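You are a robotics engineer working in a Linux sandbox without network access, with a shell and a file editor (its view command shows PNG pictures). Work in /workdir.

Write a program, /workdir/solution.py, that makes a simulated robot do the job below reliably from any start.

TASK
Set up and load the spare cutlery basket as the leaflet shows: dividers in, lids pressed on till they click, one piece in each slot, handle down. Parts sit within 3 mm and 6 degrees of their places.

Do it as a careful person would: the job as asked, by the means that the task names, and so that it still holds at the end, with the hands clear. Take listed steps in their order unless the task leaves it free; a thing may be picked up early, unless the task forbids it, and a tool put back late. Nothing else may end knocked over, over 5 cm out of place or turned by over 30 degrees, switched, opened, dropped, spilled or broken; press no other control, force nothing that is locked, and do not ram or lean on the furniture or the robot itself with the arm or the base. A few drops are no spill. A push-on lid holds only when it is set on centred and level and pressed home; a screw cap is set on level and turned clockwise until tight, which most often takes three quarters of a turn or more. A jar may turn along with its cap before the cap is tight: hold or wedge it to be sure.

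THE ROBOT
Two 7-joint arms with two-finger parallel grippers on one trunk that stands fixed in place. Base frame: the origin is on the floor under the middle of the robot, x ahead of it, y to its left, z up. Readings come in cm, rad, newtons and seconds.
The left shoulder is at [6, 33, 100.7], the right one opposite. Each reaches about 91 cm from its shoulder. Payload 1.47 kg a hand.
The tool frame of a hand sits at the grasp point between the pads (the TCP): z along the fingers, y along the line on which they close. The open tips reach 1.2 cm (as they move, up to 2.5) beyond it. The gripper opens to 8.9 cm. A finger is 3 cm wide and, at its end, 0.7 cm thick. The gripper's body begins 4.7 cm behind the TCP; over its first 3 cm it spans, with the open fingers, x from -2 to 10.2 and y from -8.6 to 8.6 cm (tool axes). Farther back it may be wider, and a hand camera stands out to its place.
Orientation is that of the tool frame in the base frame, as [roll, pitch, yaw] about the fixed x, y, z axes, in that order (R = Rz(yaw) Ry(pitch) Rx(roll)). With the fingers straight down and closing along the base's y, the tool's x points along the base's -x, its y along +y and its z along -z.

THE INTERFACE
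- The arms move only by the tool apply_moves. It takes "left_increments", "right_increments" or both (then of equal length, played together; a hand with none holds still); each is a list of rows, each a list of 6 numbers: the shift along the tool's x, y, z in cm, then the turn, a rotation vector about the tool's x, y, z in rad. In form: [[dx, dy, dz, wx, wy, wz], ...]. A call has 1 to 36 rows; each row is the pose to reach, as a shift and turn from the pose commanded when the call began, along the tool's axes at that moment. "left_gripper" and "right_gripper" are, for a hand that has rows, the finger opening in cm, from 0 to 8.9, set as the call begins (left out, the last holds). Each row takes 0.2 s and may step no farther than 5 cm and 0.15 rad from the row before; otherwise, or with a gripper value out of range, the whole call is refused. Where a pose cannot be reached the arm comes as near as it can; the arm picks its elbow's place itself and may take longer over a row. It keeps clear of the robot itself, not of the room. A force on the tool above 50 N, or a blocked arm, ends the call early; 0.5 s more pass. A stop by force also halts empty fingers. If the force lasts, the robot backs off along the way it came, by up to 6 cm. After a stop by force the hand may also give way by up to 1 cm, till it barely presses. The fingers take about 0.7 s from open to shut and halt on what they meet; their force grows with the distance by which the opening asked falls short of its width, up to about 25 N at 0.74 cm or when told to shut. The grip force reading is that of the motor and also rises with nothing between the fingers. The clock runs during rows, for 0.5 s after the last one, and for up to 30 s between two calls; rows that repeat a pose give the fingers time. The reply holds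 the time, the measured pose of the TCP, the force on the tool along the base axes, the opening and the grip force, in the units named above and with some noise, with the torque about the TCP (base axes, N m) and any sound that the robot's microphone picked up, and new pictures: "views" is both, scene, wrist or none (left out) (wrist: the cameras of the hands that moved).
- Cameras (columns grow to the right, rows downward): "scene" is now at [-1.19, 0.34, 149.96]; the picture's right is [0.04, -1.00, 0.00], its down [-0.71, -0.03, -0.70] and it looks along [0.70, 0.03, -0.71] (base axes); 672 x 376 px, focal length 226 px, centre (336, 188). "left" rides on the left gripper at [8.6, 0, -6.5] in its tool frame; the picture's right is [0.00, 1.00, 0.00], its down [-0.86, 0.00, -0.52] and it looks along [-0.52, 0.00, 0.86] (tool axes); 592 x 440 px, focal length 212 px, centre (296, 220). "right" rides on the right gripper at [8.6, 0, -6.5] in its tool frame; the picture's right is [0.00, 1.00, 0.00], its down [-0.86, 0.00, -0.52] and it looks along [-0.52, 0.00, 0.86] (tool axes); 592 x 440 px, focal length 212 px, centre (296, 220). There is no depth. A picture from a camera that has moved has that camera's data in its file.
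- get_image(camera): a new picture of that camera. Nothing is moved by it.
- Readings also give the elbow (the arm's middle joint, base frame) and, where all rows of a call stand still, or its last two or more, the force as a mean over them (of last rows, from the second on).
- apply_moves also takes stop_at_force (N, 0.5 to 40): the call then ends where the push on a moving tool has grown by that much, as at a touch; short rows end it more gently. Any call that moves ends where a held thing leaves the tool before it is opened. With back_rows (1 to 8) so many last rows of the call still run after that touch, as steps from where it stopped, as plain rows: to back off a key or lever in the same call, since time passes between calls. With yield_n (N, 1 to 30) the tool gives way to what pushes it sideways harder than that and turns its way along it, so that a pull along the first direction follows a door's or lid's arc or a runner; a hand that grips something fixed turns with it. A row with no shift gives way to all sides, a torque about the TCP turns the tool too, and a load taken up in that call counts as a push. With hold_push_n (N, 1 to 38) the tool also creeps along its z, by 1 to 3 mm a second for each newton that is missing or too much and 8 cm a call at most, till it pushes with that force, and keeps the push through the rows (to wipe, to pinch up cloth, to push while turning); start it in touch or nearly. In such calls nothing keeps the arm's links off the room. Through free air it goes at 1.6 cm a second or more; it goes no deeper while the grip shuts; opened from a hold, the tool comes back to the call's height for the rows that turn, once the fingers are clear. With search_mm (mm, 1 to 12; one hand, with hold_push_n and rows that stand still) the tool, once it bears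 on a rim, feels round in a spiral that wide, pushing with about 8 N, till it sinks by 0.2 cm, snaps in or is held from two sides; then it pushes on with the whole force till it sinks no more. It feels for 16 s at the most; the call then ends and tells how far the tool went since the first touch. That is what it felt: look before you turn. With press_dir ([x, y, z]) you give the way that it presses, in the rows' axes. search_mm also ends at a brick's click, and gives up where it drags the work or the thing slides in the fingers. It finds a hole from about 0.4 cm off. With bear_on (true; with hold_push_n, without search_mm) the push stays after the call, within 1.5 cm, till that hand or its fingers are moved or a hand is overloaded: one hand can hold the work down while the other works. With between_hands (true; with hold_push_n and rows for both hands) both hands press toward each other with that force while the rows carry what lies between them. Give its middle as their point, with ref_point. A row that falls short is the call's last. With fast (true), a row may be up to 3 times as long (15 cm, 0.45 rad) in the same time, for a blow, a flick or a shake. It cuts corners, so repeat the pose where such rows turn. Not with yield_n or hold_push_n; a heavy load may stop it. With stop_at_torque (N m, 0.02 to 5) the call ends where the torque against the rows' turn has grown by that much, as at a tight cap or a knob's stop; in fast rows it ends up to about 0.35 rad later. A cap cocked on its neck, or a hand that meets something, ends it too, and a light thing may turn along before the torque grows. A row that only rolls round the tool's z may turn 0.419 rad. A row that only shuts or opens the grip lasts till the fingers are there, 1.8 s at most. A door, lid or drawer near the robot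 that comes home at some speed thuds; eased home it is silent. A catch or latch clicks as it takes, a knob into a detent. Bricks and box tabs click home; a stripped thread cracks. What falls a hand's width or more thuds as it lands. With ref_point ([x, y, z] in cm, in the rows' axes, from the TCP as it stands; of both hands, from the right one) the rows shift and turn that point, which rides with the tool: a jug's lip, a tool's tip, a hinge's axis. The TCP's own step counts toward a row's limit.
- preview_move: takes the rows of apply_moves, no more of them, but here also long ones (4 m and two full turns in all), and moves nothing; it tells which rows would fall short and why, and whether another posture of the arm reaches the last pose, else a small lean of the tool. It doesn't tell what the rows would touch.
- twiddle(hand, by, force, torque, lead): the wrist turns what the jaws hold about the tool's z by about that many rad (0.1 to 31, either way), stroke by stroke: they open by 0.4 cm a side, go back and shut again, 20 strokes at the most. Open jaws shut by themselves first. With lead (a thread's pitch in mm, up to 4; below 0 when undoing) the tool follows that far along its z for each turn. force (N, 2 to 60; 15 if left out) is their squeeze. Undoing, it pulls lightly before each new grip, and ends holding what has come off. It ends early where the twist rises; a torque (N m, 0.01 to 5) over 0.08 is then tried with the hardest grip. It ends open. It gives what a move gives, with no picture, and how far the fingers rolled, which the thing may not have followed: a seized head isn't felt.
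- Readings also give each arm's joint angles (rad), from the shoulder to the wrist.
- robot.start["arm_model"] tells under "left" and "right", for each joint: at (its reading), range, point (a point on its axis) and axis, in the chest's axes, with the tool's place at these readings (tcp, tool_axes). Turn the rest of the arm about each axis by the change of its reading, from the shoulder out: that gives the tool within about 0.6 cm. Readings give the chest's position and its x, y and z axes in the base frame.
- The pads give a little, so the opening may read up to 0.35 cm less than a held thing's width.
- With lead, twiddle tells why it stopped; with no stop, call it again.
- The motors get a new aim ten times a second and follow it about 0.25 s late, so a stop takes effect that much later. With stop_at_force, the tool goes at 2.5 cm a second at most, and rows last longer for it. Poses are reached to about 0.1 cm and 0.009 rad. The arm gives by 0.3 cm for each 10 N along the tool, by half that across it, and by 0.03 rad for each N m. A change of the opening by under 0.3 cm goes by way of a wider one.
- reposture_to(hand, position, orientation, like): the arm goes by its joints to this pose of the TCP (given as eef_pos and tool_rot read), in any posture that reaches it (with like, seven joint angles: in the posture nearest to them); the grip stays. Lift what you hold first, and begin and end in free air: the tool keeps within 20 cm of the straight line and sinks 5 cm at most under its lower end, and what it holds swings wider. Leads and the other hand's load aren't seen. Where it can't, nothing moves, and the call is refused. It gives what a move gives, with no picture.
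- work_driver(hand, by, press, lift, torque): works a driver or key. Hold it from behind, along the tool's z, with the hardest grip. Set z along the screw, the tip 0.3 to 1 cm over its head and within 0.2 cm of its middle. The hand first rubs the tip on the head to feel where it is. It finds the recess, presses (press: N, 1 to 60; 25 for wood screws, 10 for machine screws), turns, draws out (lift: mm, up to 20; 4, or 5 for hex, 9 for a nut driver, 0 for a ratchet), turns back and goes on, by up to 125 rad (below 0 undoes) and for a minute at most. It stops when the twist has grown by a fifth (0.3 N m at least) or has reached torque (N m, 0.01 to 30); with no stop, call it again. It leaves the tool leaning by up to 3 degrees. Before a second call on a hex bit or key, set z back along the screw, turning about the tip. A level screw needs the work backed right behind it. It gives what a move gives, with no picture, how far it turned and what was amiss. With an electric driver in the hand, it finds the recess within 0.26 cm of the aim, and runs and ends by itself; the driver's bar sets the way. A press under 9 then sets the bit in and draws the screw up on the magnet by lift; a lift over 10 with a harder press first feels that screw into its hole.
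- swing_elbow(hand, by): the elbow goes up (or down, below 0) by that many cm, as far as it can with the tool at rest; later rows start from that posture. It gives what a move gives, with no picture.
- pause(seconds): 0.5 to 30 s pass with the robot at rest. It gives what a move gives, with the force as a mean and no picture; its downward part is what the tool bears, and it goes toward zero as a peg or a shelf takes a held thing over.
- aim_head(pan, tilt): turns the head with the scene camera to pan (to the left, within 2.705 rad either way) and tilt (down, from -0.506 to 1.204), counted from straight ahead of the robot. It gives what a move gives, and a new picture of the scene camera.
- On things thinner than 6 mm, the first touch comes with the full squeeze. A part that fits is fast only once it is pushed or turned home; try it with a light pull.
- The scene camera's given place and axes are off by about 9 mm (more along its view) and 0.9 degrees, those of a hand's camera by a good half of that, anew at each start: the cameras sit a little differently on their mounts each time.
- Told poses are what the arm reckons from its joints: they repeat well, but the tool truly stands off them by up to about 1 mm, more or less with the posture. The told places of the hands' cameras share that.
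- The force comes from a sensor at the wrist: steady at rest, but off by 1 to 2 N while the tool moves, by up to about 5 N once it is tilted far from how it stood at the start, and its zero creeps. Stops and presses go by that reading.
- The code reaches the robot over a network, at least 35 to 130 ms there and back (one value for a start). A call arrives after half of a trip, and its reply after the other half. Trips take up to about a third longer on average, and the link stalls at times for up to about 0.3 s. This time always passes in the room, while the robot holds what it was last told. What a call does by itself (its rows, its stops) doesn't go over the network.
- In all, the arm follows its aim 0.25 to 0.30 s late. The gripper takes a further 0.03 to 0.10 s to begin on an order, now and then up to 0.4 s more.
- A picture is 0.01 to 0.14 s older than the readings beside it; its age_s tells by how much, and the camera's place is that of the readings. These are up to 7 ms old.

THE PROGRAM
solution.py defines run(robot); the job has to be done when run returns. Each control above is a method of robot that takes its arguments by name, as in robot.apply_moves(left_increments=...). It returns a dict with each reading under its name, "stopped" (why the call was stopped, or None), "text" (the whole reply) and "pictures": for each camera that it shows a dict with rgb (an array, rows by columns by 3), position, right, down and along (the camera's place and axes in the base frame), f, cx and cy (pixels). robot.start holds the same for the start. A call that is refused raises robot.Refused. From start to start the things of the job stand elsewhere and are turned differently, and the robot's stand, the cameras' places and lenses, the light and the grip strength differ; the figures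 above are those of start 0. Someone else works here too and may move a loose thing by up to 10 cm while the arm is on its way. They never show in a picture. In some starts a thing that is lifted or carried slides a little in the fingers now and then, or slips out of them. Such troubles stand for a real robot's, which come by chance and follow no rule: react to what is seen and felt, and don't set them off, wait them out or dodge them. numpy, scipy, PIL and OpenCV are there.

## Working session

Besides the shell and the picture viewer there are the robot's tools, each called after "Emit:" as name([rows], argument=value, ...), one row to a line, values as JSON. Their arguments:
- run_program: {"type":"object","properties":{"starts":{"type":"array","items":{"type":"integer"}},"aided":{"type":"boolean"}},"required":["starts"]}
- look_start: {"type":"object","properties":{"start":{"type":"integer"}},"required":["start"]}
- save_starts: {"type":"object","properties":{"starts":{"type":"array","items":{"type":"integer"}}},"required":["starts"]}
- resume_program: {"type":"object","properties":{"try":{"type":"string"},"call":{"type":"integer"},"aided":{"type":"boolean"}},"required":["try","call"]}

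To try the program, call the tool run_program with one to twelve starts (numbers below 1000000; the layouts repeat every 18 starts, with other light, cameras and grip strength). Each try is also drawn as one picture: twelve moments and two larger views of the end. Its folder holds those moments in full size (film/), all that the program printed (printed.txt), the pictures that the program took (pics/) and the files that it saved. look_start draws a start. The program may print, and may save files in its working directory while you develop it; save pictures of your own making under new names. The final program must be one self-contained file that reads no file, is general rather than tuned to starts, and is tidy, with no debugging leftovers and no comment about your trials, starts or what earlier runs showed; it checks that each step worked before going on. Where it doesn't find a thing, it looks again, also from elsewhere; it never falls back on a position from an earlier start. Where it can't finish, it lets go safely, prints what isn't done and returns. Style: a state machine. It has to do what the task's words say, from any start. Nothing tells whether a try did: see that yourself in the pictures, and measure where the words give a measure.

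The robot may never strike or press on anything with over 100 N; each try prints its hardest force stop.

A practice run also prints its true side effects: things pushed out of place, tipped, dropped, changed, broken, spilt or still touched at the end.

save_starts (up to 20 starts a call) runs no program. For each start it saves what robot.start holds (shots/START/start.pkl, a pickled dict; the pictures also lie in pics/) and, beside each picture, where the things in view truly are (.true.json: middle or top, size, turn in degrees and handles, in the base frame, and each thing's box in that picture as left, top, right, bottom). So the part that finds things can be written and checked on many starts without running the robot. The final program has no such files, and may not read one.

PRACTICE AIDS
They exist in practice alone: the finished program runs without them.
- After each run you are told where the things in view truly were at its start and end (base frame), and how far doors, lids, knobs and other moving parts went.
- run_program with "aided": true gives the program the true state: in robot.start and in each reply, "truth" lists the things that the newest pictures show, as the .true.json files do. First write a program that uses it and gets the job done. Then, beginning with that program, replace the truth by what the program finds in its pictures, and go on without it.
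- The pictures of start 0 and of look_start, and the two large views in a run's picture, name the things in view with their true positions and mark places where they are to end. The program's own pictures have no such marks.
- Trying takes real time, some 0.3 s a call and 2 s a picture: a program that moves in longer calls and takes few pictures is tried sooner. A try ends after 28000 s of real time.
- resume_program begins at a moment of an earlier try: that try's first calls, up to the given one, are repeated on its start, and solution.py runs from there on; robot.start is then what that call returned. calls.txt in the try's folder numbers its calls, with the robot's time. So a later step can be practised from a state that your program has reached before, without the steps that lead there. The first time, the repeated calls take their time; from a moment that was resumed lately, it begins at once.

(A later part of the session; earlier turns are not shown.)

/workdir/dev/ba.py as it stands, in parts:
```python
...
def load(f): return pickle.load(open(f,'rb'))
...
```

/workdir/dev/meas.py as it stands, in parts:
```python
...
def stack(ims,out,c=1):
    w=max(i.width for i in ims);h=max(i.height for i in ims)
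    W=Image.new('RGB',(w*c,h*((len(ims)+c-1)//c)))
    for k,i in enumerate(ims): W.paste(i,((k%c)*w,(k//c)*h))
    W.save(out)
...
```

View /workdir/tmp/a.png

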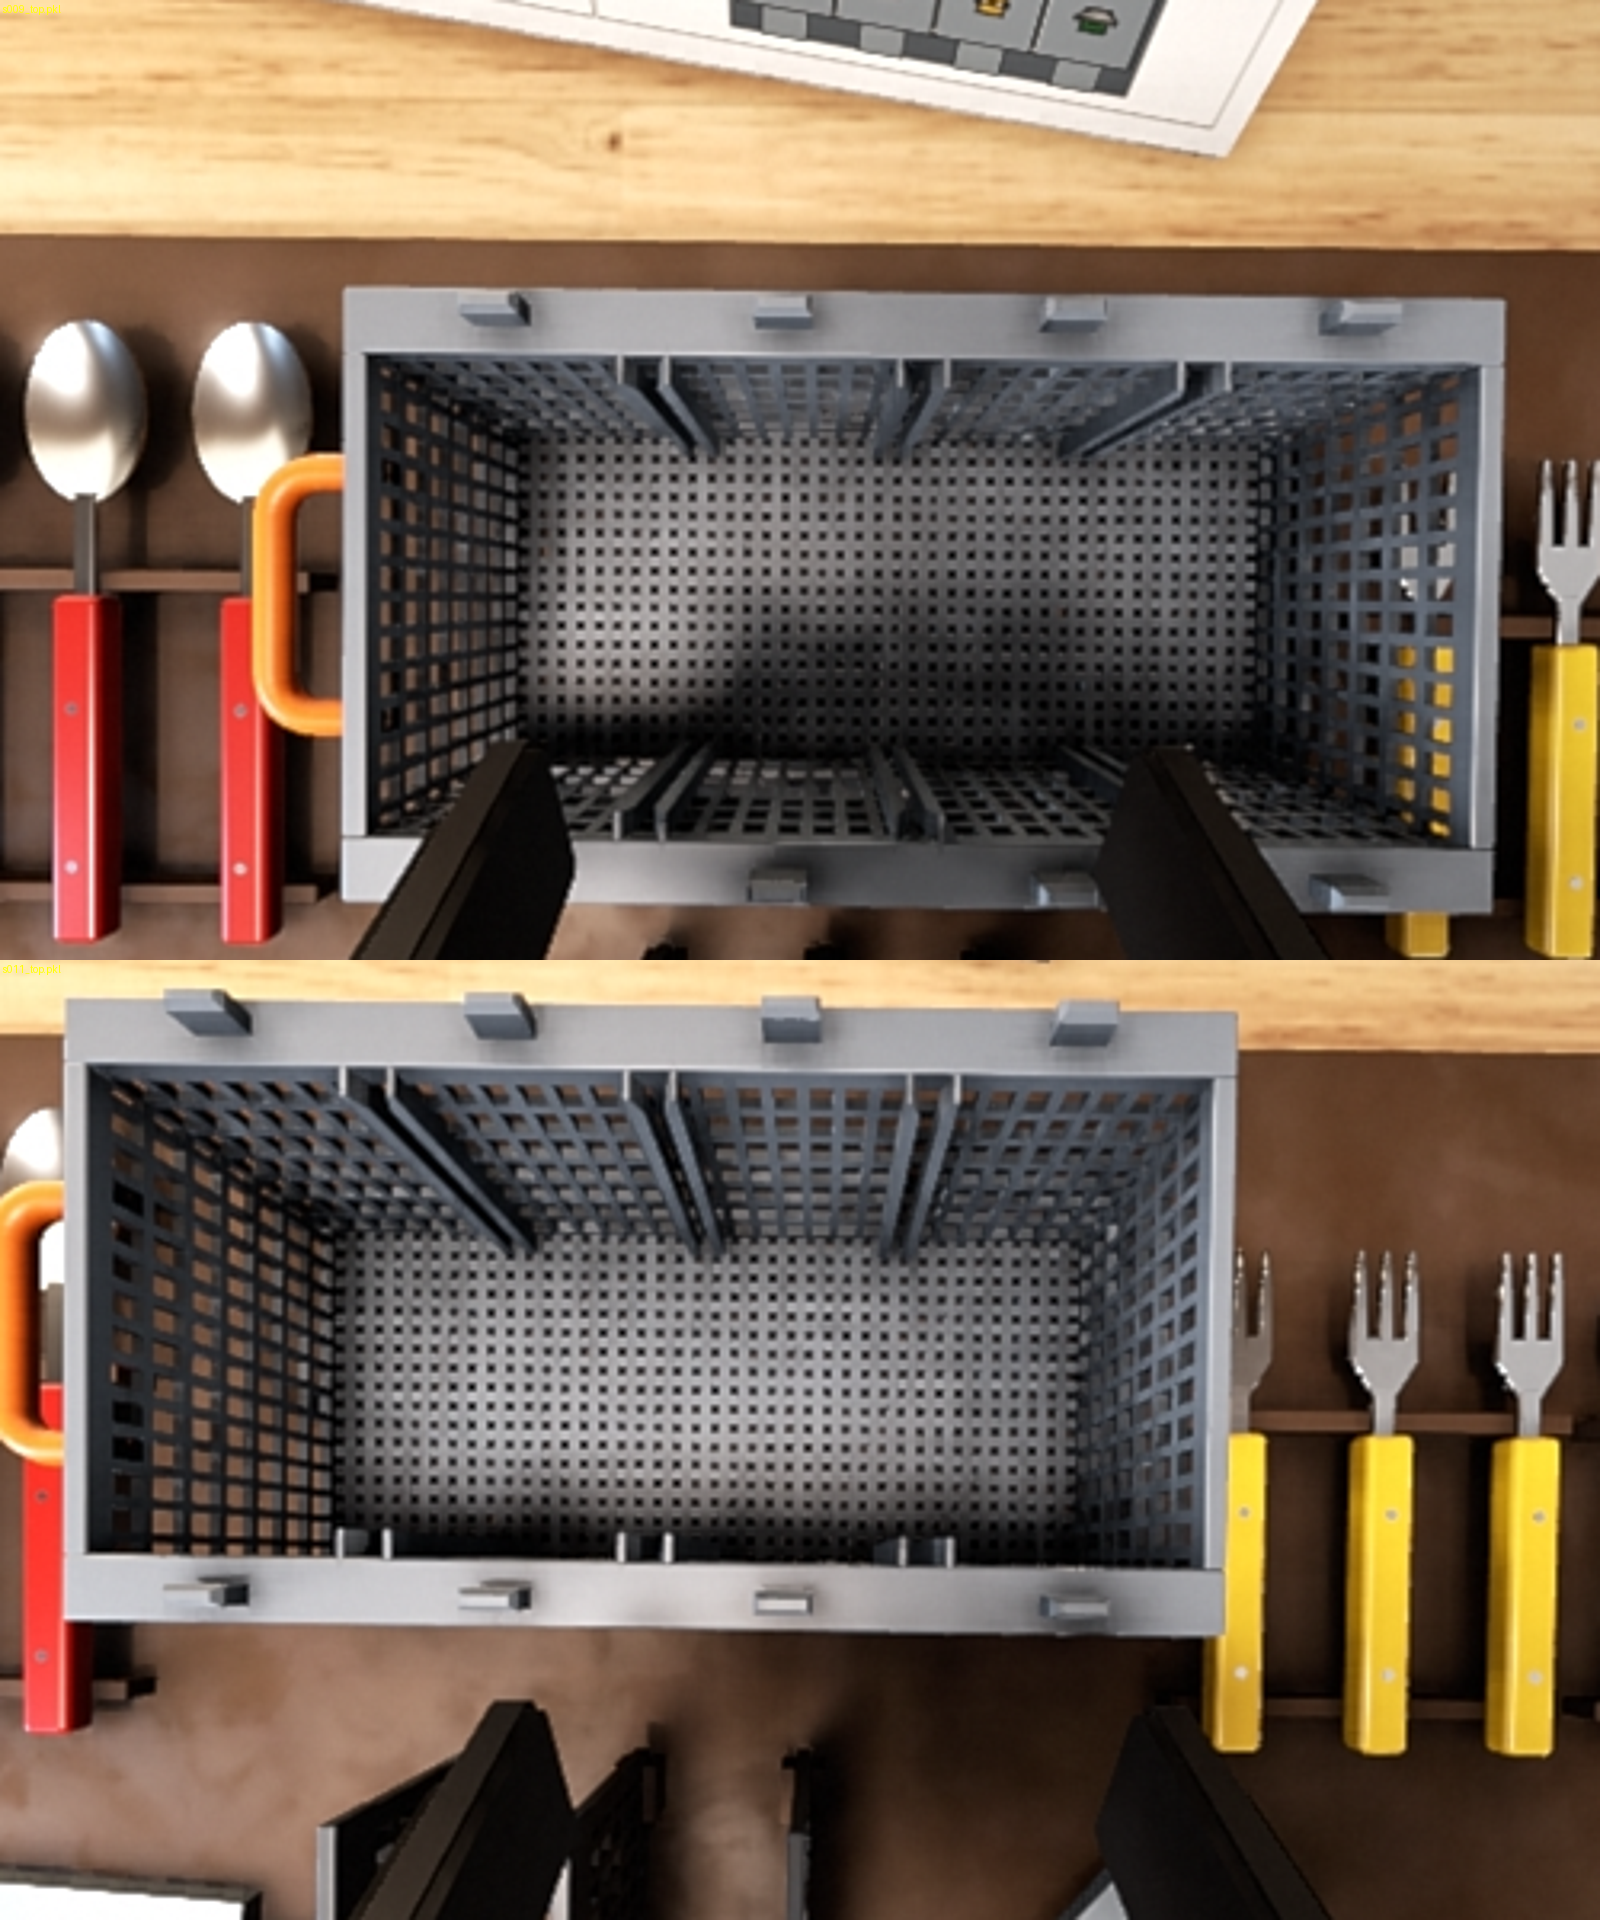

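View /workdir/tmp/b.png

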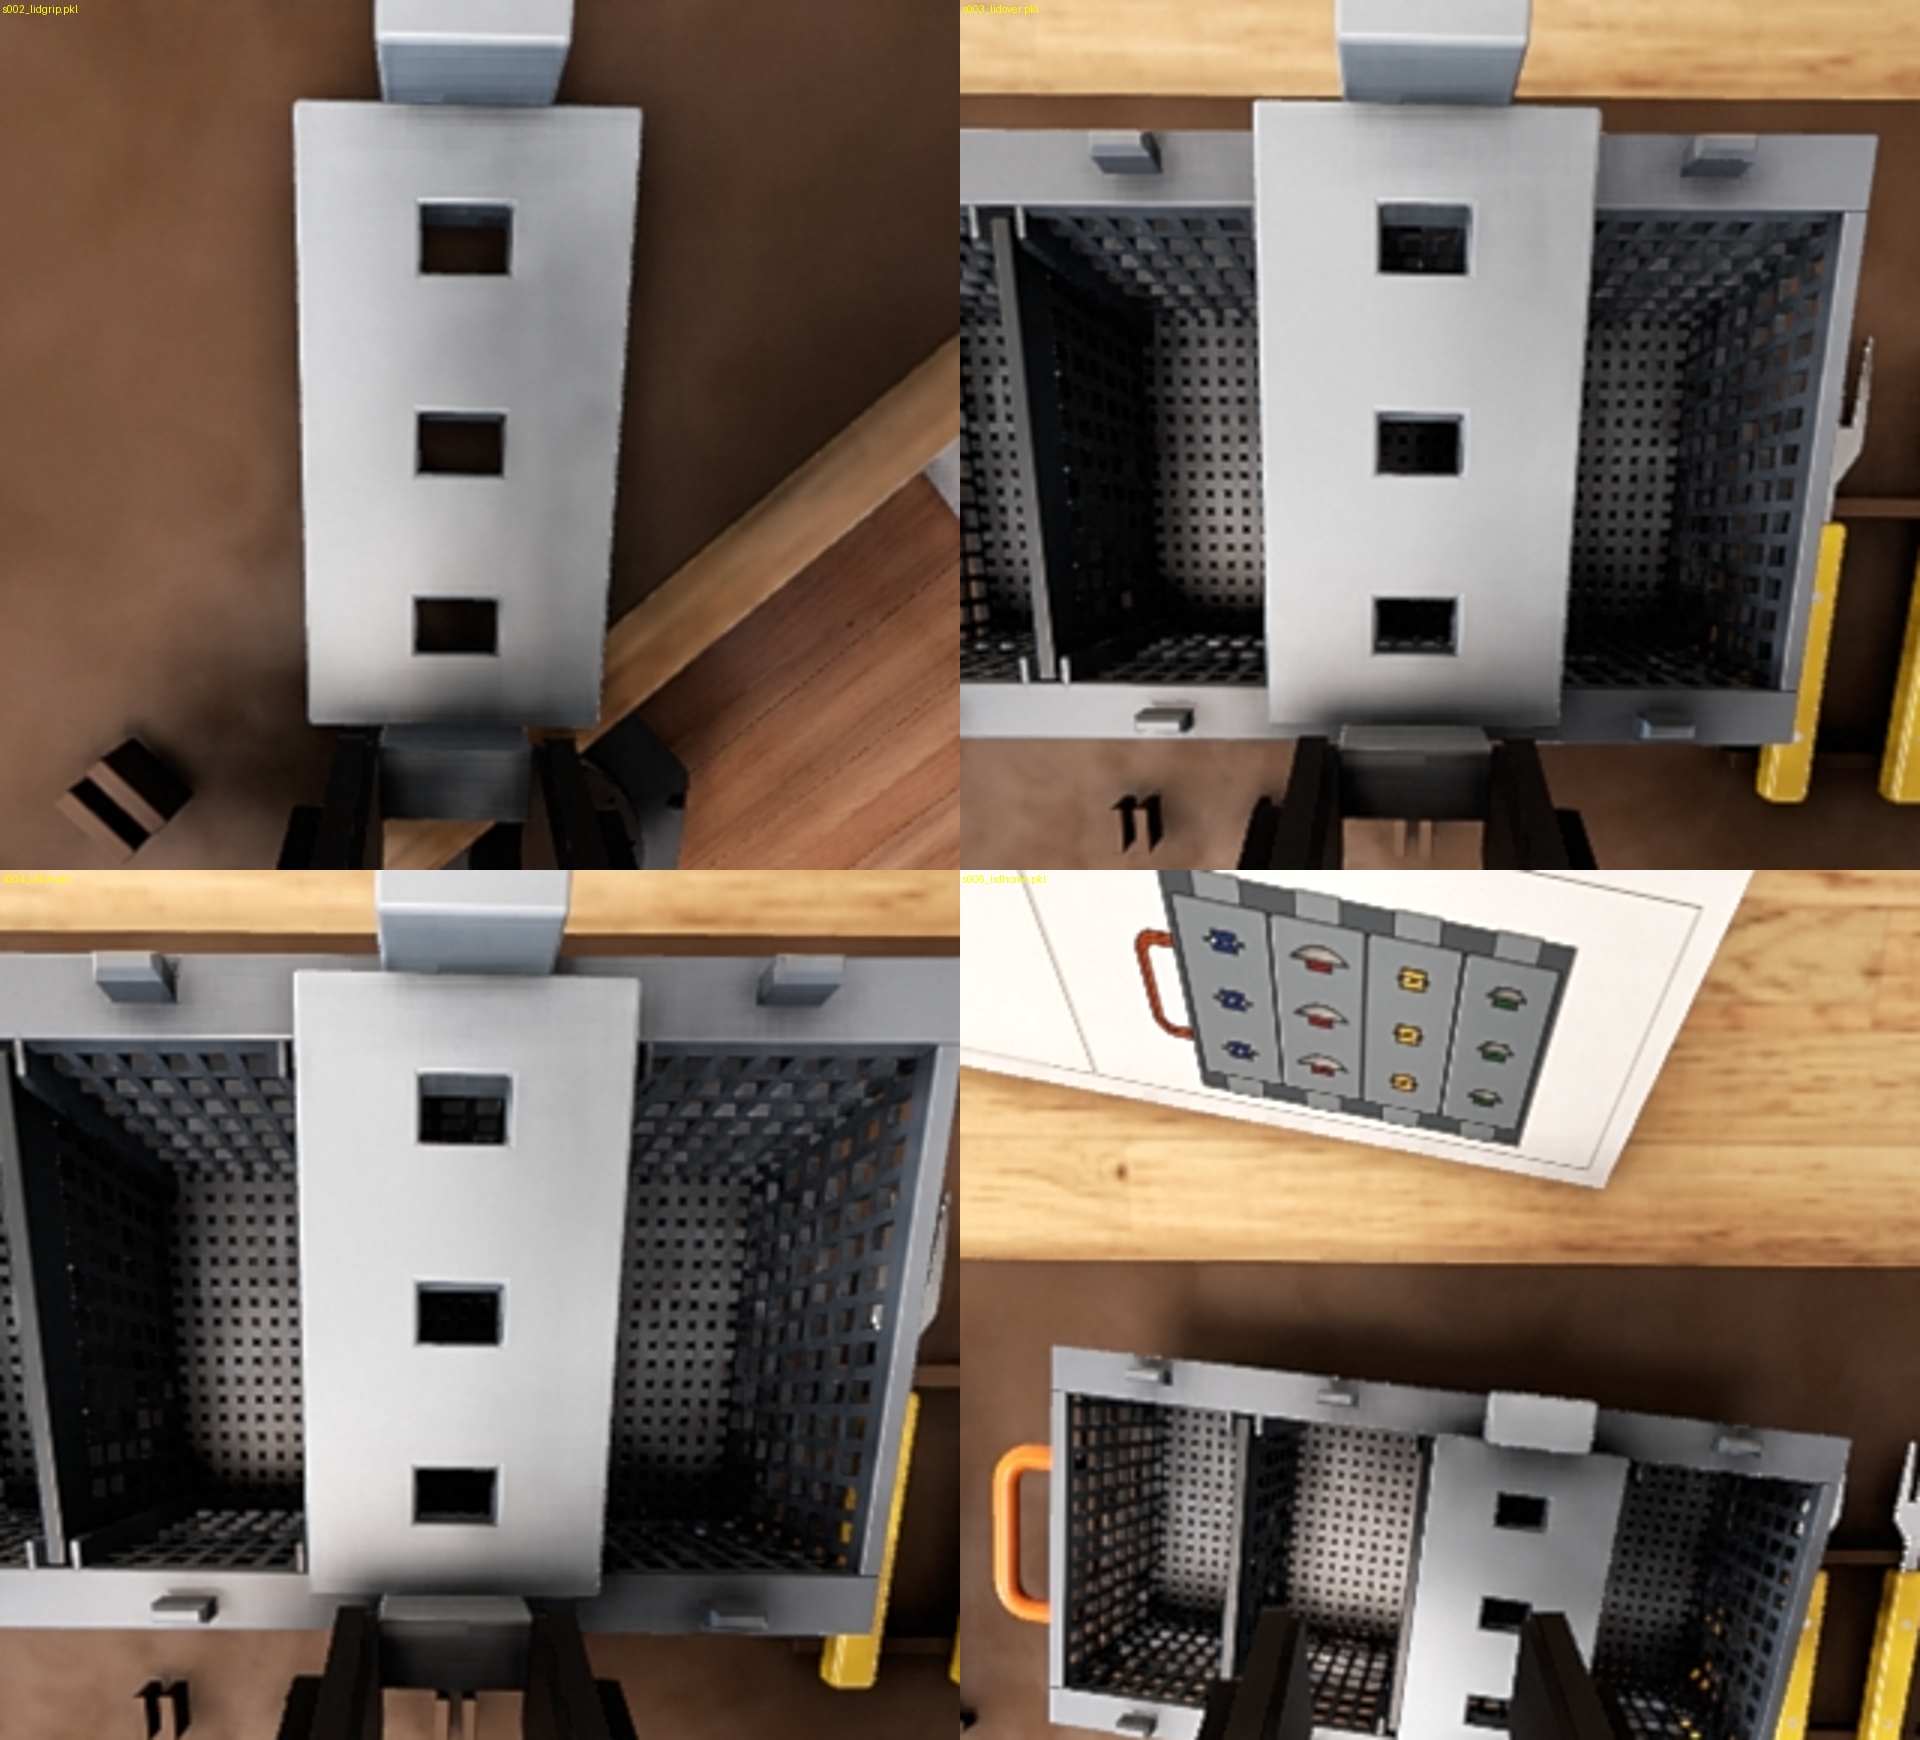

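```bash
mkdir -p /workdir/src && cd /workdir
cat > src/a_head.py <<'E'
"""Set up and load the spare cutlery basket: dividers, lids, then the cutlery bay by bay.

Lengths are in cm.  A pose is a 4 x 4 matrix, in the base frame unless its name says otherwise.
"""
from collections import namedtuple
from enum import Enum, auto

import cv2
import numpy as np
from scipy.optimize import least_squares
from scipy.spatial.transform import Rotation


# ---------------------------------------------------------------- poses and boxes

Box = namedtuple("Box", "pose half")


def pose_of(place, axes):
    pose = np.eye(4)
    pose[:3, :3], pose[:3, 3] = axes, place
    return pose


def shift(x=0.0, y=0.0, z=0.0):
    return pose_of((x, y, z), np.eye(3))


def turn(axis, degrees):
    return pose_of((0, 0, 0), Rotation.from_euler(axis, degrees, degrees=True).as_matrix())


def nudge(step):
    """The pose for a shift and a rotation vector (six numbers)."""
    return pose_of(step[:3], Rotation.from_rotvec(step[3:]).as_matrix())


def inverse(pose):
    return pose_of(-pose[:3, 3] @ pose[:3, :3], pose[:3, :3].T)


def step_between(first, second):
    """Shift and rotation vector from one pose to another, along the axes of the first."""
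    change = inverse(first) @ second
    return np.r_[change[:3, 3], Rotation.from_matrix(change[:3, :3]).as_rotvec()]


def apart(first, second):
    """Distance and angle (degrees) between two poses."""
    step = step_between(first, second)
    return np.linalg.norm(step[:3]), np.degrees(np.linalg.norm(step[3:]))


def placed(pose, points):
    return np.asarray(points, float) @ pose[:3, :3].T + pose[:3, 3]


def raised(pose, height):
    return shift(z=height) @ pose


def heading(pose):
    return np.degrees(np.arctan2(pose[1, 0], pose[0, 0]))


def unit(vectors):
    return vectors / (np.linalg.norm(vectors, axis=-1, keepdims=True) + 1e-9)


def box(xs, ys, zs):
    spans = np.array([xs, ys, zs], float)
    return Box(shift(*spans.mean(1)), np.abs(spans[:, 1] - spans[:, 0]) / 2)


def boxes_at(pose, boxes, margin=0.0):
    return [Box(pose @ one.pose, one.half + margin) for one in boxes]


def hidden(eye, points, boxes):
    """Which points have a box between them and the eye."""
    covered = np.zeros(len(points), bool)
    for one in boxes:
        start = placed(inverse(one.pose), eye)
        ray = (points - eye) @ one.pose[:3, :3] + 1e-9
        ends = np.array([(-one.half - start) / ray, (one.half - start) / ray])
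        enter, leave = ends.min(0).max(1), ends.max(0).min(1)
        covered |= (enter < leave) & (enter < 0.99) & (leave > 0)
    return covered


def clearance(points, boxes):
    """The least distance from any point to any box, negative inside."""
    least = 99.0
    for one in boxes:
        out = np.abs(placed(inverse(one.pose), points)) - one.half
        gaps = np.linalg.norm(np.maximum(out, 0), axis=1) + np.minimum(out.max(1), 0)
        least = min(least, gaps.min())
    return least


def skin(boxes, spacing=0.8):
    """Points spread over the faces of some boxes."""
    points = []
    for one in boxes:
        ticks = [np.linspace(-half, half, int(2 * half / spacing) + 2) for half in one.half]
        grid = np.stack(np.meshgrid(*ticks), -1).reshape(-1, 3)
        points.append(placed(one.pose, grid[np.isclose(np.abs(grid), one.half).any(1)]))
    return np.vstack(points)


E
cat > dev/edge0.py <<'E'
# first trial of the edge fitter: calibration on the rim
import sys,glob,pickle; exec(open('/workdir/src/a_head.py').read())
from PIL import Image, ImageDraw
MOUNT=pose_of((8.6,0,-6.5),np.array([[0,1,0],[-.857,0,-.515],[-.515,0,.857]]).T)
def tip(w): return 5.5*np.sqrt(1-((w/2-.9)/5.5)**2)-3.0
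def gripper(w):
    t=tip(w); b=[box((-2.4,3),(-5.3,5.3),(-17,-4.7))]
    for s in (1,-1):
        b+=[box((-1.5,1.5),(s*w/2,s*(w/2+1.4)),(t-4.8,t)),box((-1.3,1.3),(s*w/2,s*(w/2+3.2)),(t-7,t-4.3)),box((-.8,.8),(s*w/2,s*(w/2+5.2)),(t-9,t-5.6))]
    return b
class View:
    def __init__(s,d,w=8.88):
        R=np.array([d['right'],d['down'],d['along']],float).T; u,_,v=np.linalg.svd(R)
        s.told=pose_of(d['position'],u@v); s.f=d['f']; s.c=np.array([d['cx']-.5,d['cy']-.5]); s.rgb=np.asarray(d['rgb']).astype(np.float32)
        s.blind=boxes_at(s.told@inverse(MOUNT),gripper(w),.6)
    def project(s,cam,P,df=0,k=0,dc=0):
        q=placed(inverse(cam),P); n=q[:,:2]/np.maximum(q[:,2:],.5); n=n*(1+k*(n**2).sum(1,keepdims=True)); return n*s.f*(1+df)+s.c+dc
def ring(hx,hy,z,sign,sp=.4,cx=0):
    P=[];T=[];O=[]
    for a,(h,l) in enumerate(((hx,hy),(hy,hx))):
        for sg in (1,-1):
            t=np.linspace(-l+.25,l-.25,int(2*l/sp)+1); p=np.zeros((len(t),3)); p[:,a]=sg*h; p[:,1-a]=t; p[:,2]=z; p[:,0]+=cx
            P.append(p); T.append(np.tile(np.eye(3)[1-a],(len(t),1))); O.append(np.tile(np.eye(3)[a]*sg*sign,(len(t),1)))
    return np.vstack(P),np.vstack(T),np.vstack(O)
def rim(d):
    return [np.vstack(a) for a in zip(ring(d[0],d[1],7.9,1),ring(d[2],d[3],7.9,-1))]
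def profiles(v,uv,n,r):
    s=np.arange(-r-.5,r+.51,.25); t=n[:,::-1]*[1,-1]
    F=v.rgb@np.array([-.5,0,1],np.float32); acc=0
    for k in (-1,0,1):
        g=(uv+k*t)[:,None]+s[None,:,None]*n[:,None]; g=g.astype(np.float32)
        acc=acc+cv2.remap(F,g[...,0],g[...,1],cv2.INTER_CUBIC,borderMode=cv2.BORDER_REPLICATE)/3
    return s[2:-2],acc[:,:-4]-acc[:,4:]
def find(v,cam,obj,S,r,coarse):
    P,T,O=S; W=placed(obj,P); uv=v.project(cam,W)
    t=unit(v.project(cam,placed(obj,P+.01*T))-uv); n=t[:,::-1]*[1,-1]; n*=np.sign(((v.project(cam,placed(obj,P+.01*O))-uv)*n).sum(1))[:,None]
    ok=~hidden(cam[:3,3],W,v.blind)&(uv>3).all(1)&(uv<[588,436]).all(1)
    idx=np.where(ok)[0]; uv=uv[ok]; n=n[ok]
    if coarse:
        s,e=profiles(v,uv,n,coarse*2); e=np.clip(cv2.GaussianBlur(e,(0,0),sigmaX=3,sigmaY=.01),-4,12)
        rel=uv-uv.mean(0); rad=np.sqrt((rel**2).sum(1).mean())
        J=np.c_[n,(rel[:,::-1]*[1,-1]*n).sum(1)/rad,(rel*n).sum(1)/rad]
        a=np.arange(-coarse,coarse+.1,1); b=np.arange(-4,4.1,1)
        G=np.stack(np.meshgrid(a,a,b,b),-1).reshape(-1,4); k=np.clip(np.rint((G@J.T-s[0])*4).astype(int),0,len(s)-1)
        sc=e[np.arange(len(uv)),k].mean(1); g=G[sc.argmax()]; uv=uv+n*(J@g)[:,None]
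    s,e=profiles(v,uv,n,r); k=e[:,1:-1].argmax(1)+1; i=np.arange(len(k)); a,b,c=e[i,k-1],e[i,k],e[i,k+1]
    good=(b>=a)&(b>=c)&(b>5); off=s[k]+.25*.5*(a-c)/np.minimum(a-2*b+c,-1e-6)
    return idx[good],(uv+n*off[:,None])[good],n[good],len(idx)
def calib(V,free,show=False,x0=None):
    x=np.r_[np.zeros(6),59.2,-7.45,74.8,0, 6.5,12.25,5.2,11.8, 0,0,0,0] if x0 is None else x0.copy()
    sig=np.r_[[1]*3,[.03]*3,3,3,3,10,[.3]*4,.02,.02,3,3]; x00=x.copy(); free=np.array(free)
    obj=lambda x:shift(*x[6:9])@turn('z',x[9])
    for r,co in ((2,10),(2,0),(1.5,0),(1.5,0)):
        M=[find(v,v.told@nudge(x[:6]),obj(x),rim(x[10:14]),r,co) for v in V]
        S0=rim(x[10:14]); d0=x[10:14].copy(); n1=len(ring(d0[0],d0[1],0,1)[0])
        def res(y,split=False):
            z=x.copy(); z[free]=y; P=S0[0].copy(); dd=z[10:14]-d0
            P[:n1,:2]+=S0[2][:n1,:2]*dd[:2]; P[n1:,:2]-=S0[2][n1:,:2]*dd[2:]
            o=[((v.project(v.told@nudge(z[:6]),placed(obj(z),P[m[0]]),z[14],z[15],z[16:18])-m[1])*m[2]).sum(1) for v,m in zip(V,M)]
            return o if split else np.concatenate(o+[(y-x00[free])/sig[free]*.5])
        y=least_squares(res,x[free],loss='soft_l1',f_scale=.5,x_scale=sig[free]).x; o=res(y,True); x[free]=y
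    print(np.round(x[:3],3),np.round(np.degrees(x[3:6]),2),np.round(x[6:14],2),np.round(x[14:],4),'med',np.round(np.median(np.abs(np.concatenate(o))),3))
    if show:
        print([ (len(a),m[3],round(float(np.median(np.abs(a))),2)) for a,m in zip(o,M)])
        ims=[]
        for v,m,a in zip(V,M,o):
            im=Image.fromarray(v.rgb.astype(np.uint8)); dr=ImageDraw.Draw(im)
            for p,n,e in zip(m[1],m[2],a): dr.line([tuple(p+.5),tuple(p+.5+n*e*10)],fill=(0,255,0))
            ims.append(im)
        sys.path.insert(0,'/workdir/dev'); from meas import stack; stack(ims,'/workdir/tmp/a.png',3)
    return x
if __name__=='__main__':
    D=[pickle.load(open(f,'rb')) for f in sorted(glob.glob('/workdir/runs/005_start6/s0*.pkl'))][:12]
    V=[View(d) for d in D]
    calib(V,range(10)); x=calib(V,range(14),True); calib(V,range(16)); calib(V,range(18))
    for idx in ([0,2,4,5],[1,3,6,8],[1,2,3,8],[8,9,10,11,0,3]): 
        x0=x.copy(); x0[:6]=0; calib([V[i] for i in idx],range(10),x0=x0)
E
time python3 dev/edge0.py
```

```text
[-0.458  0.171  0.067] [-0.54  0.25 -0.65] [59.12 -7.31 74.81  0.13  6.5  12.25  5.2  11.8 ] [0. 0. 0. 0.] med 0.487
[-0.525  0.143 -0.093] [-0.66  0.4  -0.69] [59.13 -7.35 74.82  0.28  6.59 12.4   5.2  11.9 ] [0. 0. 0. 0.] med 0.345
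[(349, 364, 0.54), (282, 300, 0.33), (252, 274, 0.38), (258, 279, 0.21), (339, 341, 0.23), (326, 347, 0.28), (211, 275, 0.25), (286, 297, 0.61), (270, 282, 0.26), (250, 262, 0.24), (235, 355, 0.66), (131, 177, 0.28)]
[-0.509  0.157 -0.205] [-0.67  0.31 -0.62] [59.12 -7.34 74.85  0.17  6.6  12.4   5.2  11.9 ] [ 0.0048 -0.0009  0.      0.    ] med 0.354
[-0.648  0.331 -0.208] [-0.95  0.14 -1.05] [59.15 -7.35 74.74  0.57  6.49 12.26  5.07 11.74] [ 1.2600e-02 -8.0000e-04 -8.1010e-01  2.2982e+00] med 0.376
[-0.347  0.414 -0.173] [-0.2  -0.19  0.23] [59.06 -7.33 74.93 -0.72  6.59 12.4   5.2  11.9 ] [0. 0. 0. 0.] med 0.243
[-0.522  0.137 -0.113] [-0.67  0.33 -0.2 ] [59.13 -7.35 74.83 -0.18  6.59 12.4   5.2  11.9 ] [0. 0. 0. 0.] med 0.227
[-0.624  0.125 -0.224] [-0.85  0.58 -0.39] [59.1  -7.35 74.94  0.14  6.59 12.4   5.2  11.9 ] [0. 0. 0. 0.] med 0.231
[-0.312  0.054 -0.018] [-0.94 -0.09 -1.1 ] [59.18 -7.42 74.69  0.49  6.59 12.4   5.2  11.9 ] [0. 0. 0. 0.] med 0.321
real	0m20.708s
user	0m26.444s
sys	0m4.430s
```

View /workdir/tmp/a.png

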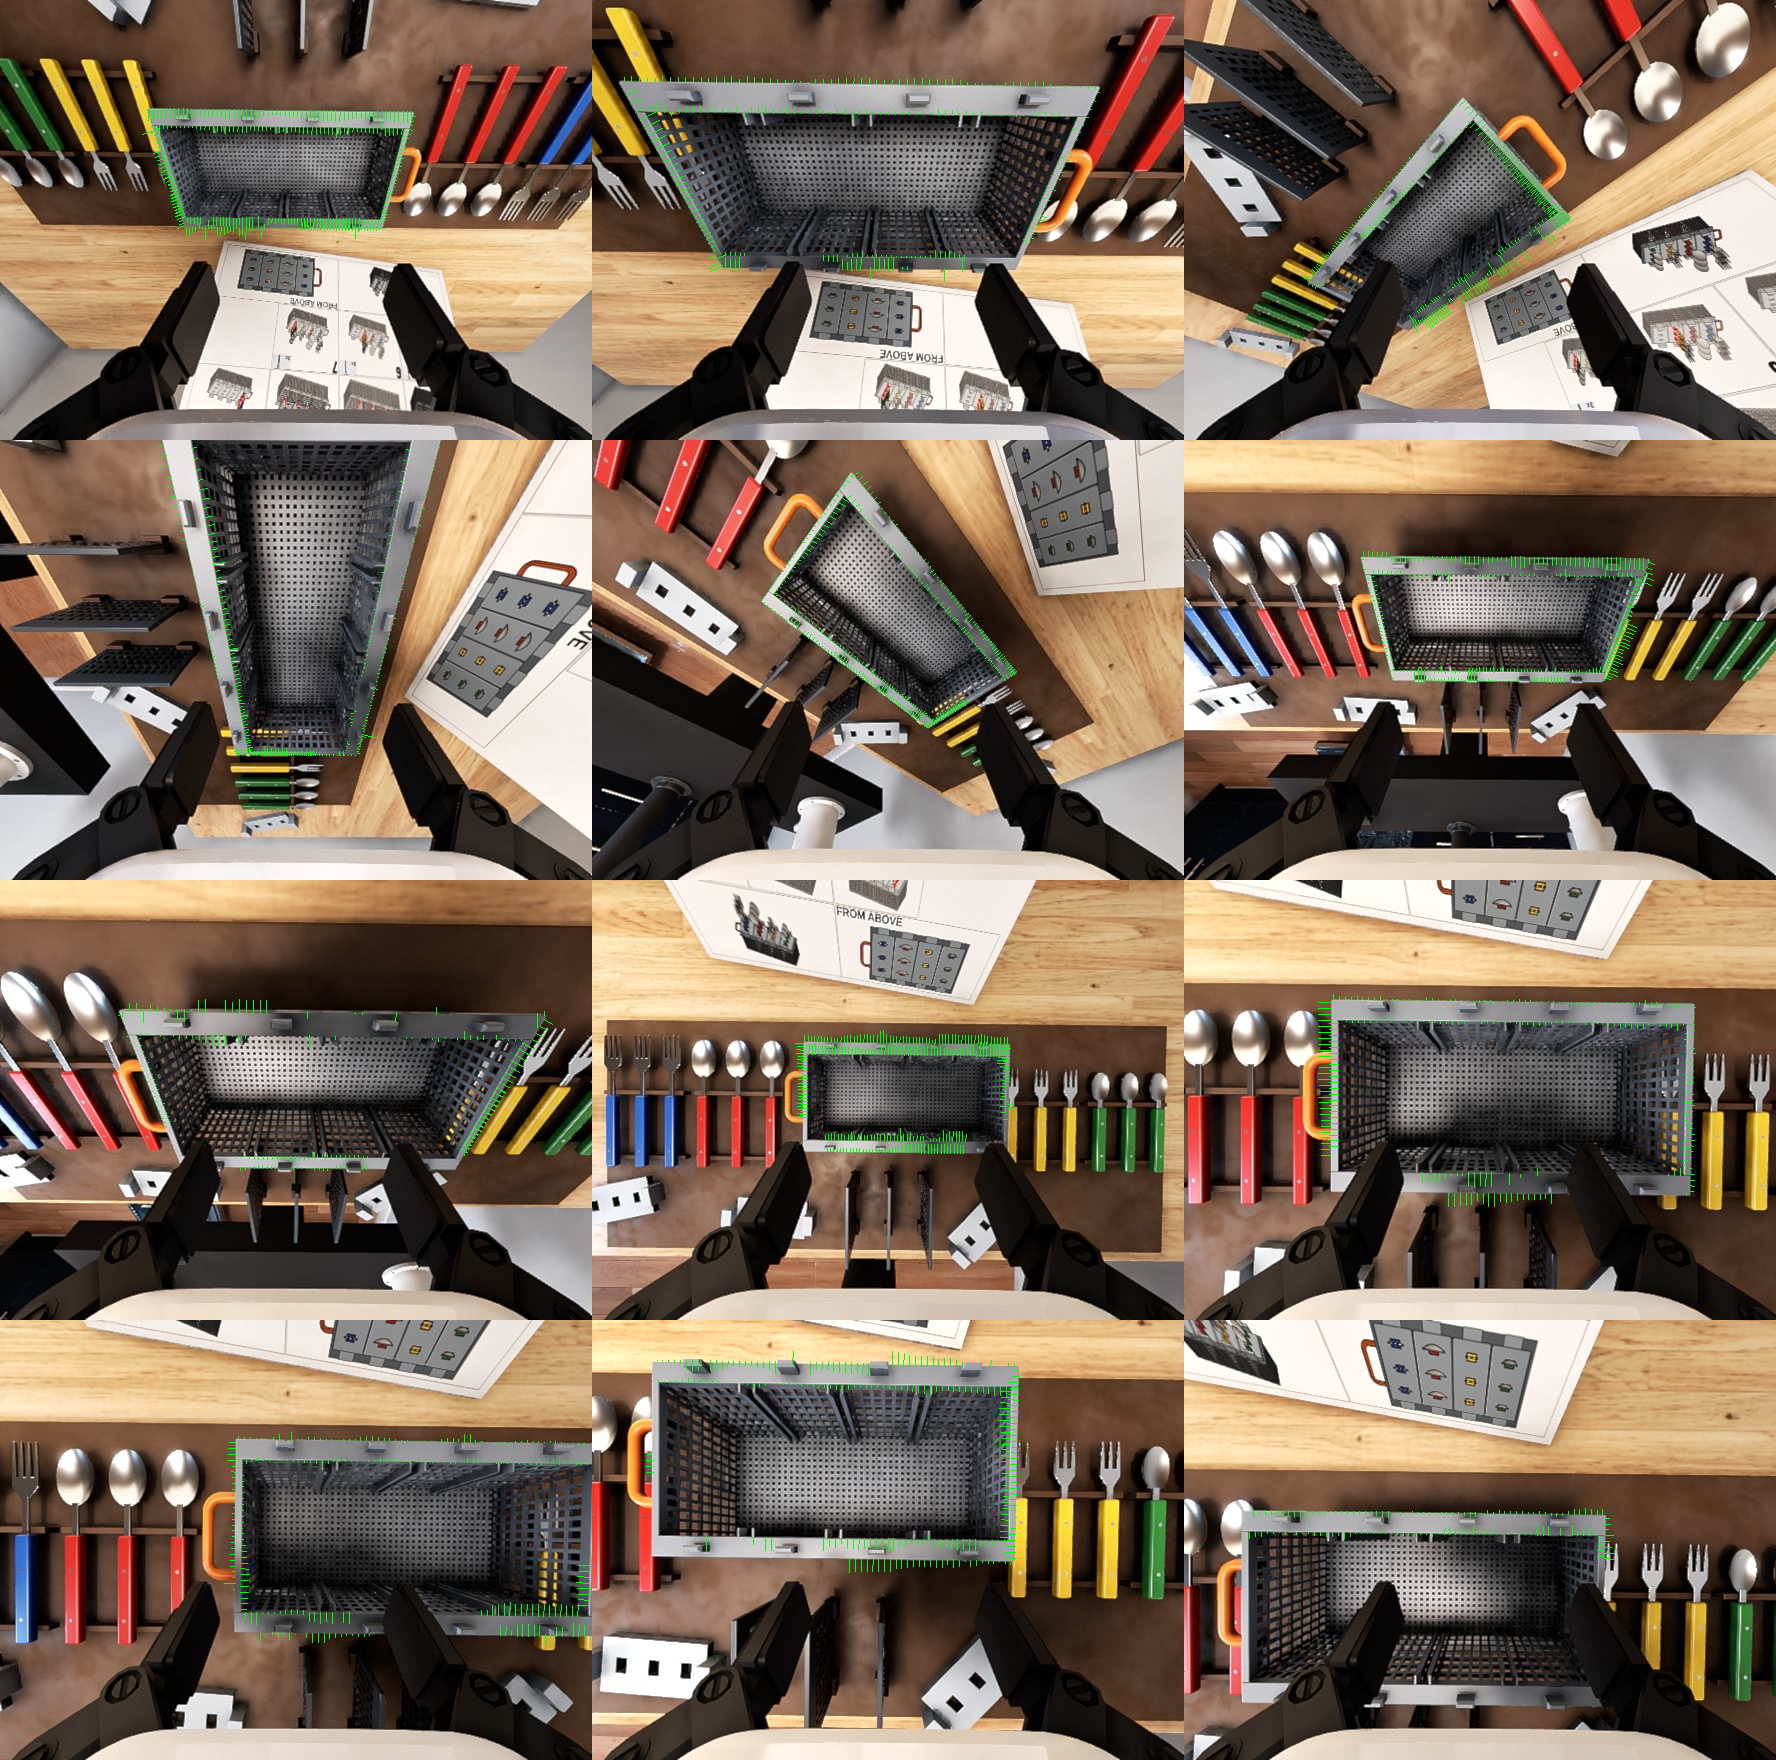

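```bash
cd /workdir; sed -n 105,130p runs/005_start6/solution.py; head -24 runs/005_start6/printed.txt | cut -c1-170; cat > dev/t1.py <<'E'
exec(open('/workdir/dev/edge0.py').read().split("if __name__")[0])
D=[pickle.load(open(f,'rb')) for f in sorted(glob.glob('/workdir/runs/005_start6/s0*.pkl'))][:12]
V=[View(d) for d in D]
x=np.r_[-.5,.14,-.05,np.radians([-.66,.4,-.69]),59.2,-7.4,74.8,0,6.56,12.35,5.2,11.9,0,0,0,0]
for d,v in zip(D,V):
    print(d['age_s'],end=' '); calib([v],range(6),x0=x)
E
python3 dev/t1.py | cut -c1-200
```

```text
    g.rep(h,[50,-15,102],rz(-20)@DOWN)
    g.go(h,[BX,Y,98],DOWN); g.shot(h,'b')
    g.go(h,[BX+2,Y,89],DOWN); g.shot(h,'b')
    g.go(h,[BX,Y+6,92],rz(-45)@DOWN); g.shot(h,'b')
    g.go(h,[BX,Y-2,90],rz(-90)@DOWN); g.shot(h,'b')
    g.go(h,[BX,Y,96],rz(-135)@DOWN); g.shot(h,'b')
    F=FLIP
    g.go(h,[BX,Y,96],F); g.shot(h,'b')
    g.go(h,[BX,Y,89],F); g.shot(h,'b')
    T=ry(-31)@F
    g.cam_at(h,[BX,Y,108],T); g.shot(h,'top')
    g.cam_at(h,[BX,Y,97],T); g.shot(h,'top')
    g.cam_at(h,[BX,Y+6,97],T); g.shot(h,'top')
    g.cam_at(h,[BX-5,Y-6,97],T); g.shot(h,'top')
    g.cam_at(h,[BX+5,Y-6,97],T); g.shot(h,'top')
    g.cam_at(h,[X,Y,97],T); g.shot(h,'div')
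    g.cam_at(h,[X,Y-18,97],T); g.shot(h,'lid')
    g.cam_at(h,[X-2,Y-16,91],T); g.shot(h,'lid')
    g.cam_at(h,[X+13,Y-24,97],T); g.shot(h,'cut')
    g.cam_at(h,[X+13,Y-30,91],T); g.shot(h,'cut')
    g.cam_at(h,[X+13,Y-30,104],T)
    g.go(h,[X,Y-20,100],rz(100)@DOWN)
    g.go(h,[X,Y-8,88],rz(90)@DOWN); g.shot(h,'divside')
    g.go(h,[X,Y-12,86],rz(90)@ry(-40)@DOWN); g.shot(h,'divside')
    g.go(h,[X,Y-12,100],rz(90)@DOWN)
    g.rep(h,[52,-15,105],ry(-90)@FLIP)
l -> [ 35.  45. 110.] err [ 0.01 -0.07 -0.05] [-0.1 -0.1 -0.1] F [0.0, -0.1, -0.1] w 8.88 q [0.8, -0.9, -0.7, 2.1, -0.5, 1.7, -2.9] t 2.4
r rep [ 50. -15. 102.] err [ 0.05 -0.04 -0.02] [-0.1  0.   0.1] F [0.5, -0.5, 0.3] w 8.88 q [0.3, -0.0, 0.1, 1.9, 0.0, 1.3, -2.4] t 4.7
r -> [59.2 -5.5 98. ] err [0.01 0.01 0.11] [ 0.1 -0.2  0.1] F [-0.1, -0.5, 0.8] w 8.88 q [0.3, 0.4, 0.2, 1.4, -0.1, 1.3, -2.6] t 6.2
r -> [61.2 -5.5 89. ] err [0.04 0.02 0.04] [ 0. -0. -0.] F [-0.1, 0.0, 0.4] w 8.88 q [0.3, 0.6, 0.2, 1.5, -0.1, 1.1, -2.6] t 7.7
r -> [59.2  0.5 92. ] err [ 0.02 -0.08  0.08] [-0.  -0.1 -0.1] F [0.3, -0.6, 0.7] w 8.88 q [0.5, 0.6, 0.1, 1.4, -0.1, 1.2, -1.8] t 9.7
r -> [59.2 -7.5 90. ] err [0.   0.   0.03] [-0.2 -0.  -0.1] F [0.4, -0.2, 0.3] w 8.88 q [0.5, 0.5, -0.1, 1.6, 0.0, 1.1, -1.1] t 11.7
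r -> [59.2 -5.5 96. ] err [ 0.01 -0.03 -0.06] [-0.2 -0.2 -0.3] F [0.1, -0.4, 0.3] w 8.88 q [0.6, 0.5, -0.2, 1.5, 0.1, 1.2, -0.4] t 13.7
r -> [59.2 -5.5 96. ] err [-0.01 -0.02 -0.01] [-0.1  0.1  0. ] F [0.0, -0.2, 0.4] w 8.88 q [0.7, 0.5, -0.3, 1.5, 0.1, 1.2, 0.4] t 15.7
r -> [59.2 -5.5 89. ] err [ 0.05 -0.04  0.1 ] [-0.1 -0.   0.1] F [0.1, -0.2, 0.3] w 8.88 q [0.7, 0.5, -0.3, 1.6, 0.2, 1.1, 0.4] t 17.0
r -> [55.18 -5.5  98.  ] err [-0.02 -0.01 -0.02] [-0.2 -0.1  0. ] F [0.7, 0.4, 0.3] w 8.88 q [1.0, 0.0, -0.4, 2.1, -0.5, 0.6, 1.0] t 18.6
r -> [55.18 -5.5  87.  ] err [ 0.02 -0.02  0.04] [-0.2  0.  -0.1] F [0.5, 0.3, 0.9] w 8.88 q [1.0, 0.3, -0.5, 2.2, -0.6, 0.3, 1.1] t 20.0
r -> [55.18  0.5  87.  ] err [-0.06  0.02 -0.02] [-0.2  0.   0.1] F [0.1, 0.3, 0.9] w 8.88 q [1.1, 0.4, -0.4, 2.1, -0.5, 0.4, 1.2] t 21.1
r -> [ 50.18 -11.5   87.  ] err [-0.07 -0.02 -0.05] [-0.1 -0.1  0.1] F [0.6, 0.0, 1.0] w 8.88 q [1.1, 0.0, -0.6, 2.5, -0.9, 0.2, 1.3] t 22.8
r -> [ 60.18 -11.5   87.  ] err [-0.03 -0.05 -0.06] [-0.2  0.1  0. ] F [0.3, 0.0, 0.9] w 8.88 q [0.8, 0.3, -0.5, 2.2, -0.4, 0.2, 0.8] t 24.3
r -> [38.98 -5.5  87.  ] err [-0.02 -0.04  0.01] [-0.2 -0.2  0. ] F [0.2, 0.3, 0.6] w 8.88 q [1.2, -0.1, -0.5, 2.6, -1.1, 0.5, 1.7] t 26.6
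r -> [ 38.98 -23.5   87.  ] err [-0.02  0.01 -0.02] [-0.1  0.   0.2] F [0.7, 0.5, 0.7] w 8.88 q [0.9, -0.6, -0.8, 2.9, -1.4, 0.5, 1.3] t 28.4
r -> [ 36.98 -21.5   81.  ] err [-0.05  0.   -0.08] [-0.2 -0.2  0. ] F [0.3, 0.2, 0.8] w 8.88 q [1.0, -0.3, -0.8, 2.9, -1.8, 0.4, 1.9] t 29.6
r -> [ 51.98 -29.5   87.  ] err [-0.05 -0.07  0.02] [-0.2  0.2  0. ] F [0.6, 0.3, 1.1] w 8.88 q [1.2, -0.1, -1.2, 2.6, -1.0, 0.1, 0.9] t 31.6
r -> [ 51.98 -35.5   81.  ] err [0.   0.07 0.  ] [-0.  0. -0.] F [0.3, 0.4, 0.7] w 8.88 q [-0.1, 0.2, -0.1, 2.7, -0.4, -0.3, 0.2] t 33.6
r -> [ 51.98 -35.5   94.  ] err [-0.02  0.    0.07] [0.2 0.1 0.2] F [0.3, 0.5, 0.8] w 8.88 q [-2.2, 0.5, 2.0, 2.6, -1.0, 0.4, 0.6] t 35.9
r -> [ 43.  -25.5 100. ] err [-0.02  0.04  0.04] [ 0. -0.  0.] F [-0.3, -0.2, 0.0] w 8.88 q [-2.2, 0.4, 2.5, 2.3, -0.3, 1.2, 1.8] t 39.2
r -> [ 43.  -13.5  88. ] err [ 0.07 -0.03  0.01] [-0.1 -0.1 -0.1] F [0.1, -0.1, 0.3] w 8.88 q [-2.0, 0.1, 2.5, 2.4, -0.0, 0.8, 2.1] t 41.0
r -> [ 43.  -17.5  86. ] err [-0.01  0.03  0.  ] [-0.1 -0.1  0.2] F [0.3, -0.2, 1.1] w 8.88 q [-2.0, 0.1, 2.1, 2.5, 0.9, 0.8, 1.0] t 42.8
r -> [ 43.  -17.5 100. ] err [ 0.03 -0.05  0.05] [ 0.1 -0.  -0.4] F [-0.4, 0.0, 0.4] w 8.88 q [-2.2, 0.3, 2.7, 2.2, -0.1, 1.2, 2.1] t 44.8
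0.094 [-0.772  0.056 -0.055] [-1.21  0.63 -0.22] [59.2  -7.4  74.8   0.    6.56 12.35  5.2  11.9 ] [0. 0. 0. 0.] med 0.343
0.077 [-0.678  0.083 -0.013] [-1.07  0.56 -0.23] [59.2  -7.4  74.8   0.    6.56 12.35  5.2  11.9 ] [0. 0. 0. 0.] med 0.418
0.083 [-0.633 -0.42   0.263] [-2.53  0.57 -0.06] [59.2  -7.4  74.8   0.    6.56 12.35  5.2  11.9 ] [0. 0. 0. 0.] med 0.296
0.069 [-0.352  0.257  0.067] [-0.54  0.1  -0.56] [59.2  -7.4  74.8   0.    6.56 12.35  5.2  11.9 ] [0. 0. 0. 0.] med 0.178
0.088 [-0.333  0.112  0.028] [-0.59  0.12 -0.42] [59.2  -7.4  74.8   0.    6.56 12.35  5.2  11.9 ] [0. 0. 0. 0.] med 0.241
0.084 [-0.348  0.3   -0.059] [-0.07  0.17 -0.39] [59.2  -7.4  74.8   0.    6.56 12.35  5.2  11.9 ] [0. 0. 0. 0.] med 0.337
0.086 [-0.503  0.27  -0.011] [-0.17  0.45 -0.28] [59.2  -7.4  74.8   0.    6.56 12.35  5.2  11.9 ] [0. 0. 0. 0.] med 0.448
0.08 [-0.477 -0.431 -0.049] [-1.55  0.32 -0.55] [59.2  -7.4  74.8   0.    6.56 12.35  5.2  11.9 ] [0. 0. 0. 0.] med 0.223
0.086 [-0.306  0.071 -0.109] [-0.74 -0.08 -0.54] [59.2  -7.4  74.8   0.    6.56 12.35  5.2  11.9 ] [0. 0. 0. 0.] med 0.288
0.084 [-0.324 -0.088 -0.078] [-1.13 -0.05 -0.6 ] [59.2  -7.4  74.8   0.    6.56 12.35  5.2  11.9 ] [0. 0. 0. 0.] med 0.235
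0.092 [-0.458  0.138 -0.115] [-0.67  0.01 -0.66] [59.2  -7.4  74.8   0.    6.56 12.35  5.2  11.9 ] [0. 0. 0. 0.] med 0.295
0.079 [-1.106  0.094  0.324] [-0.57  0.5  -0.55] [59.2  -7.4  74.8   0.    6.56 12.35  5.2  11.9 ] [0. 0. 0. 0.] med 0.178
```

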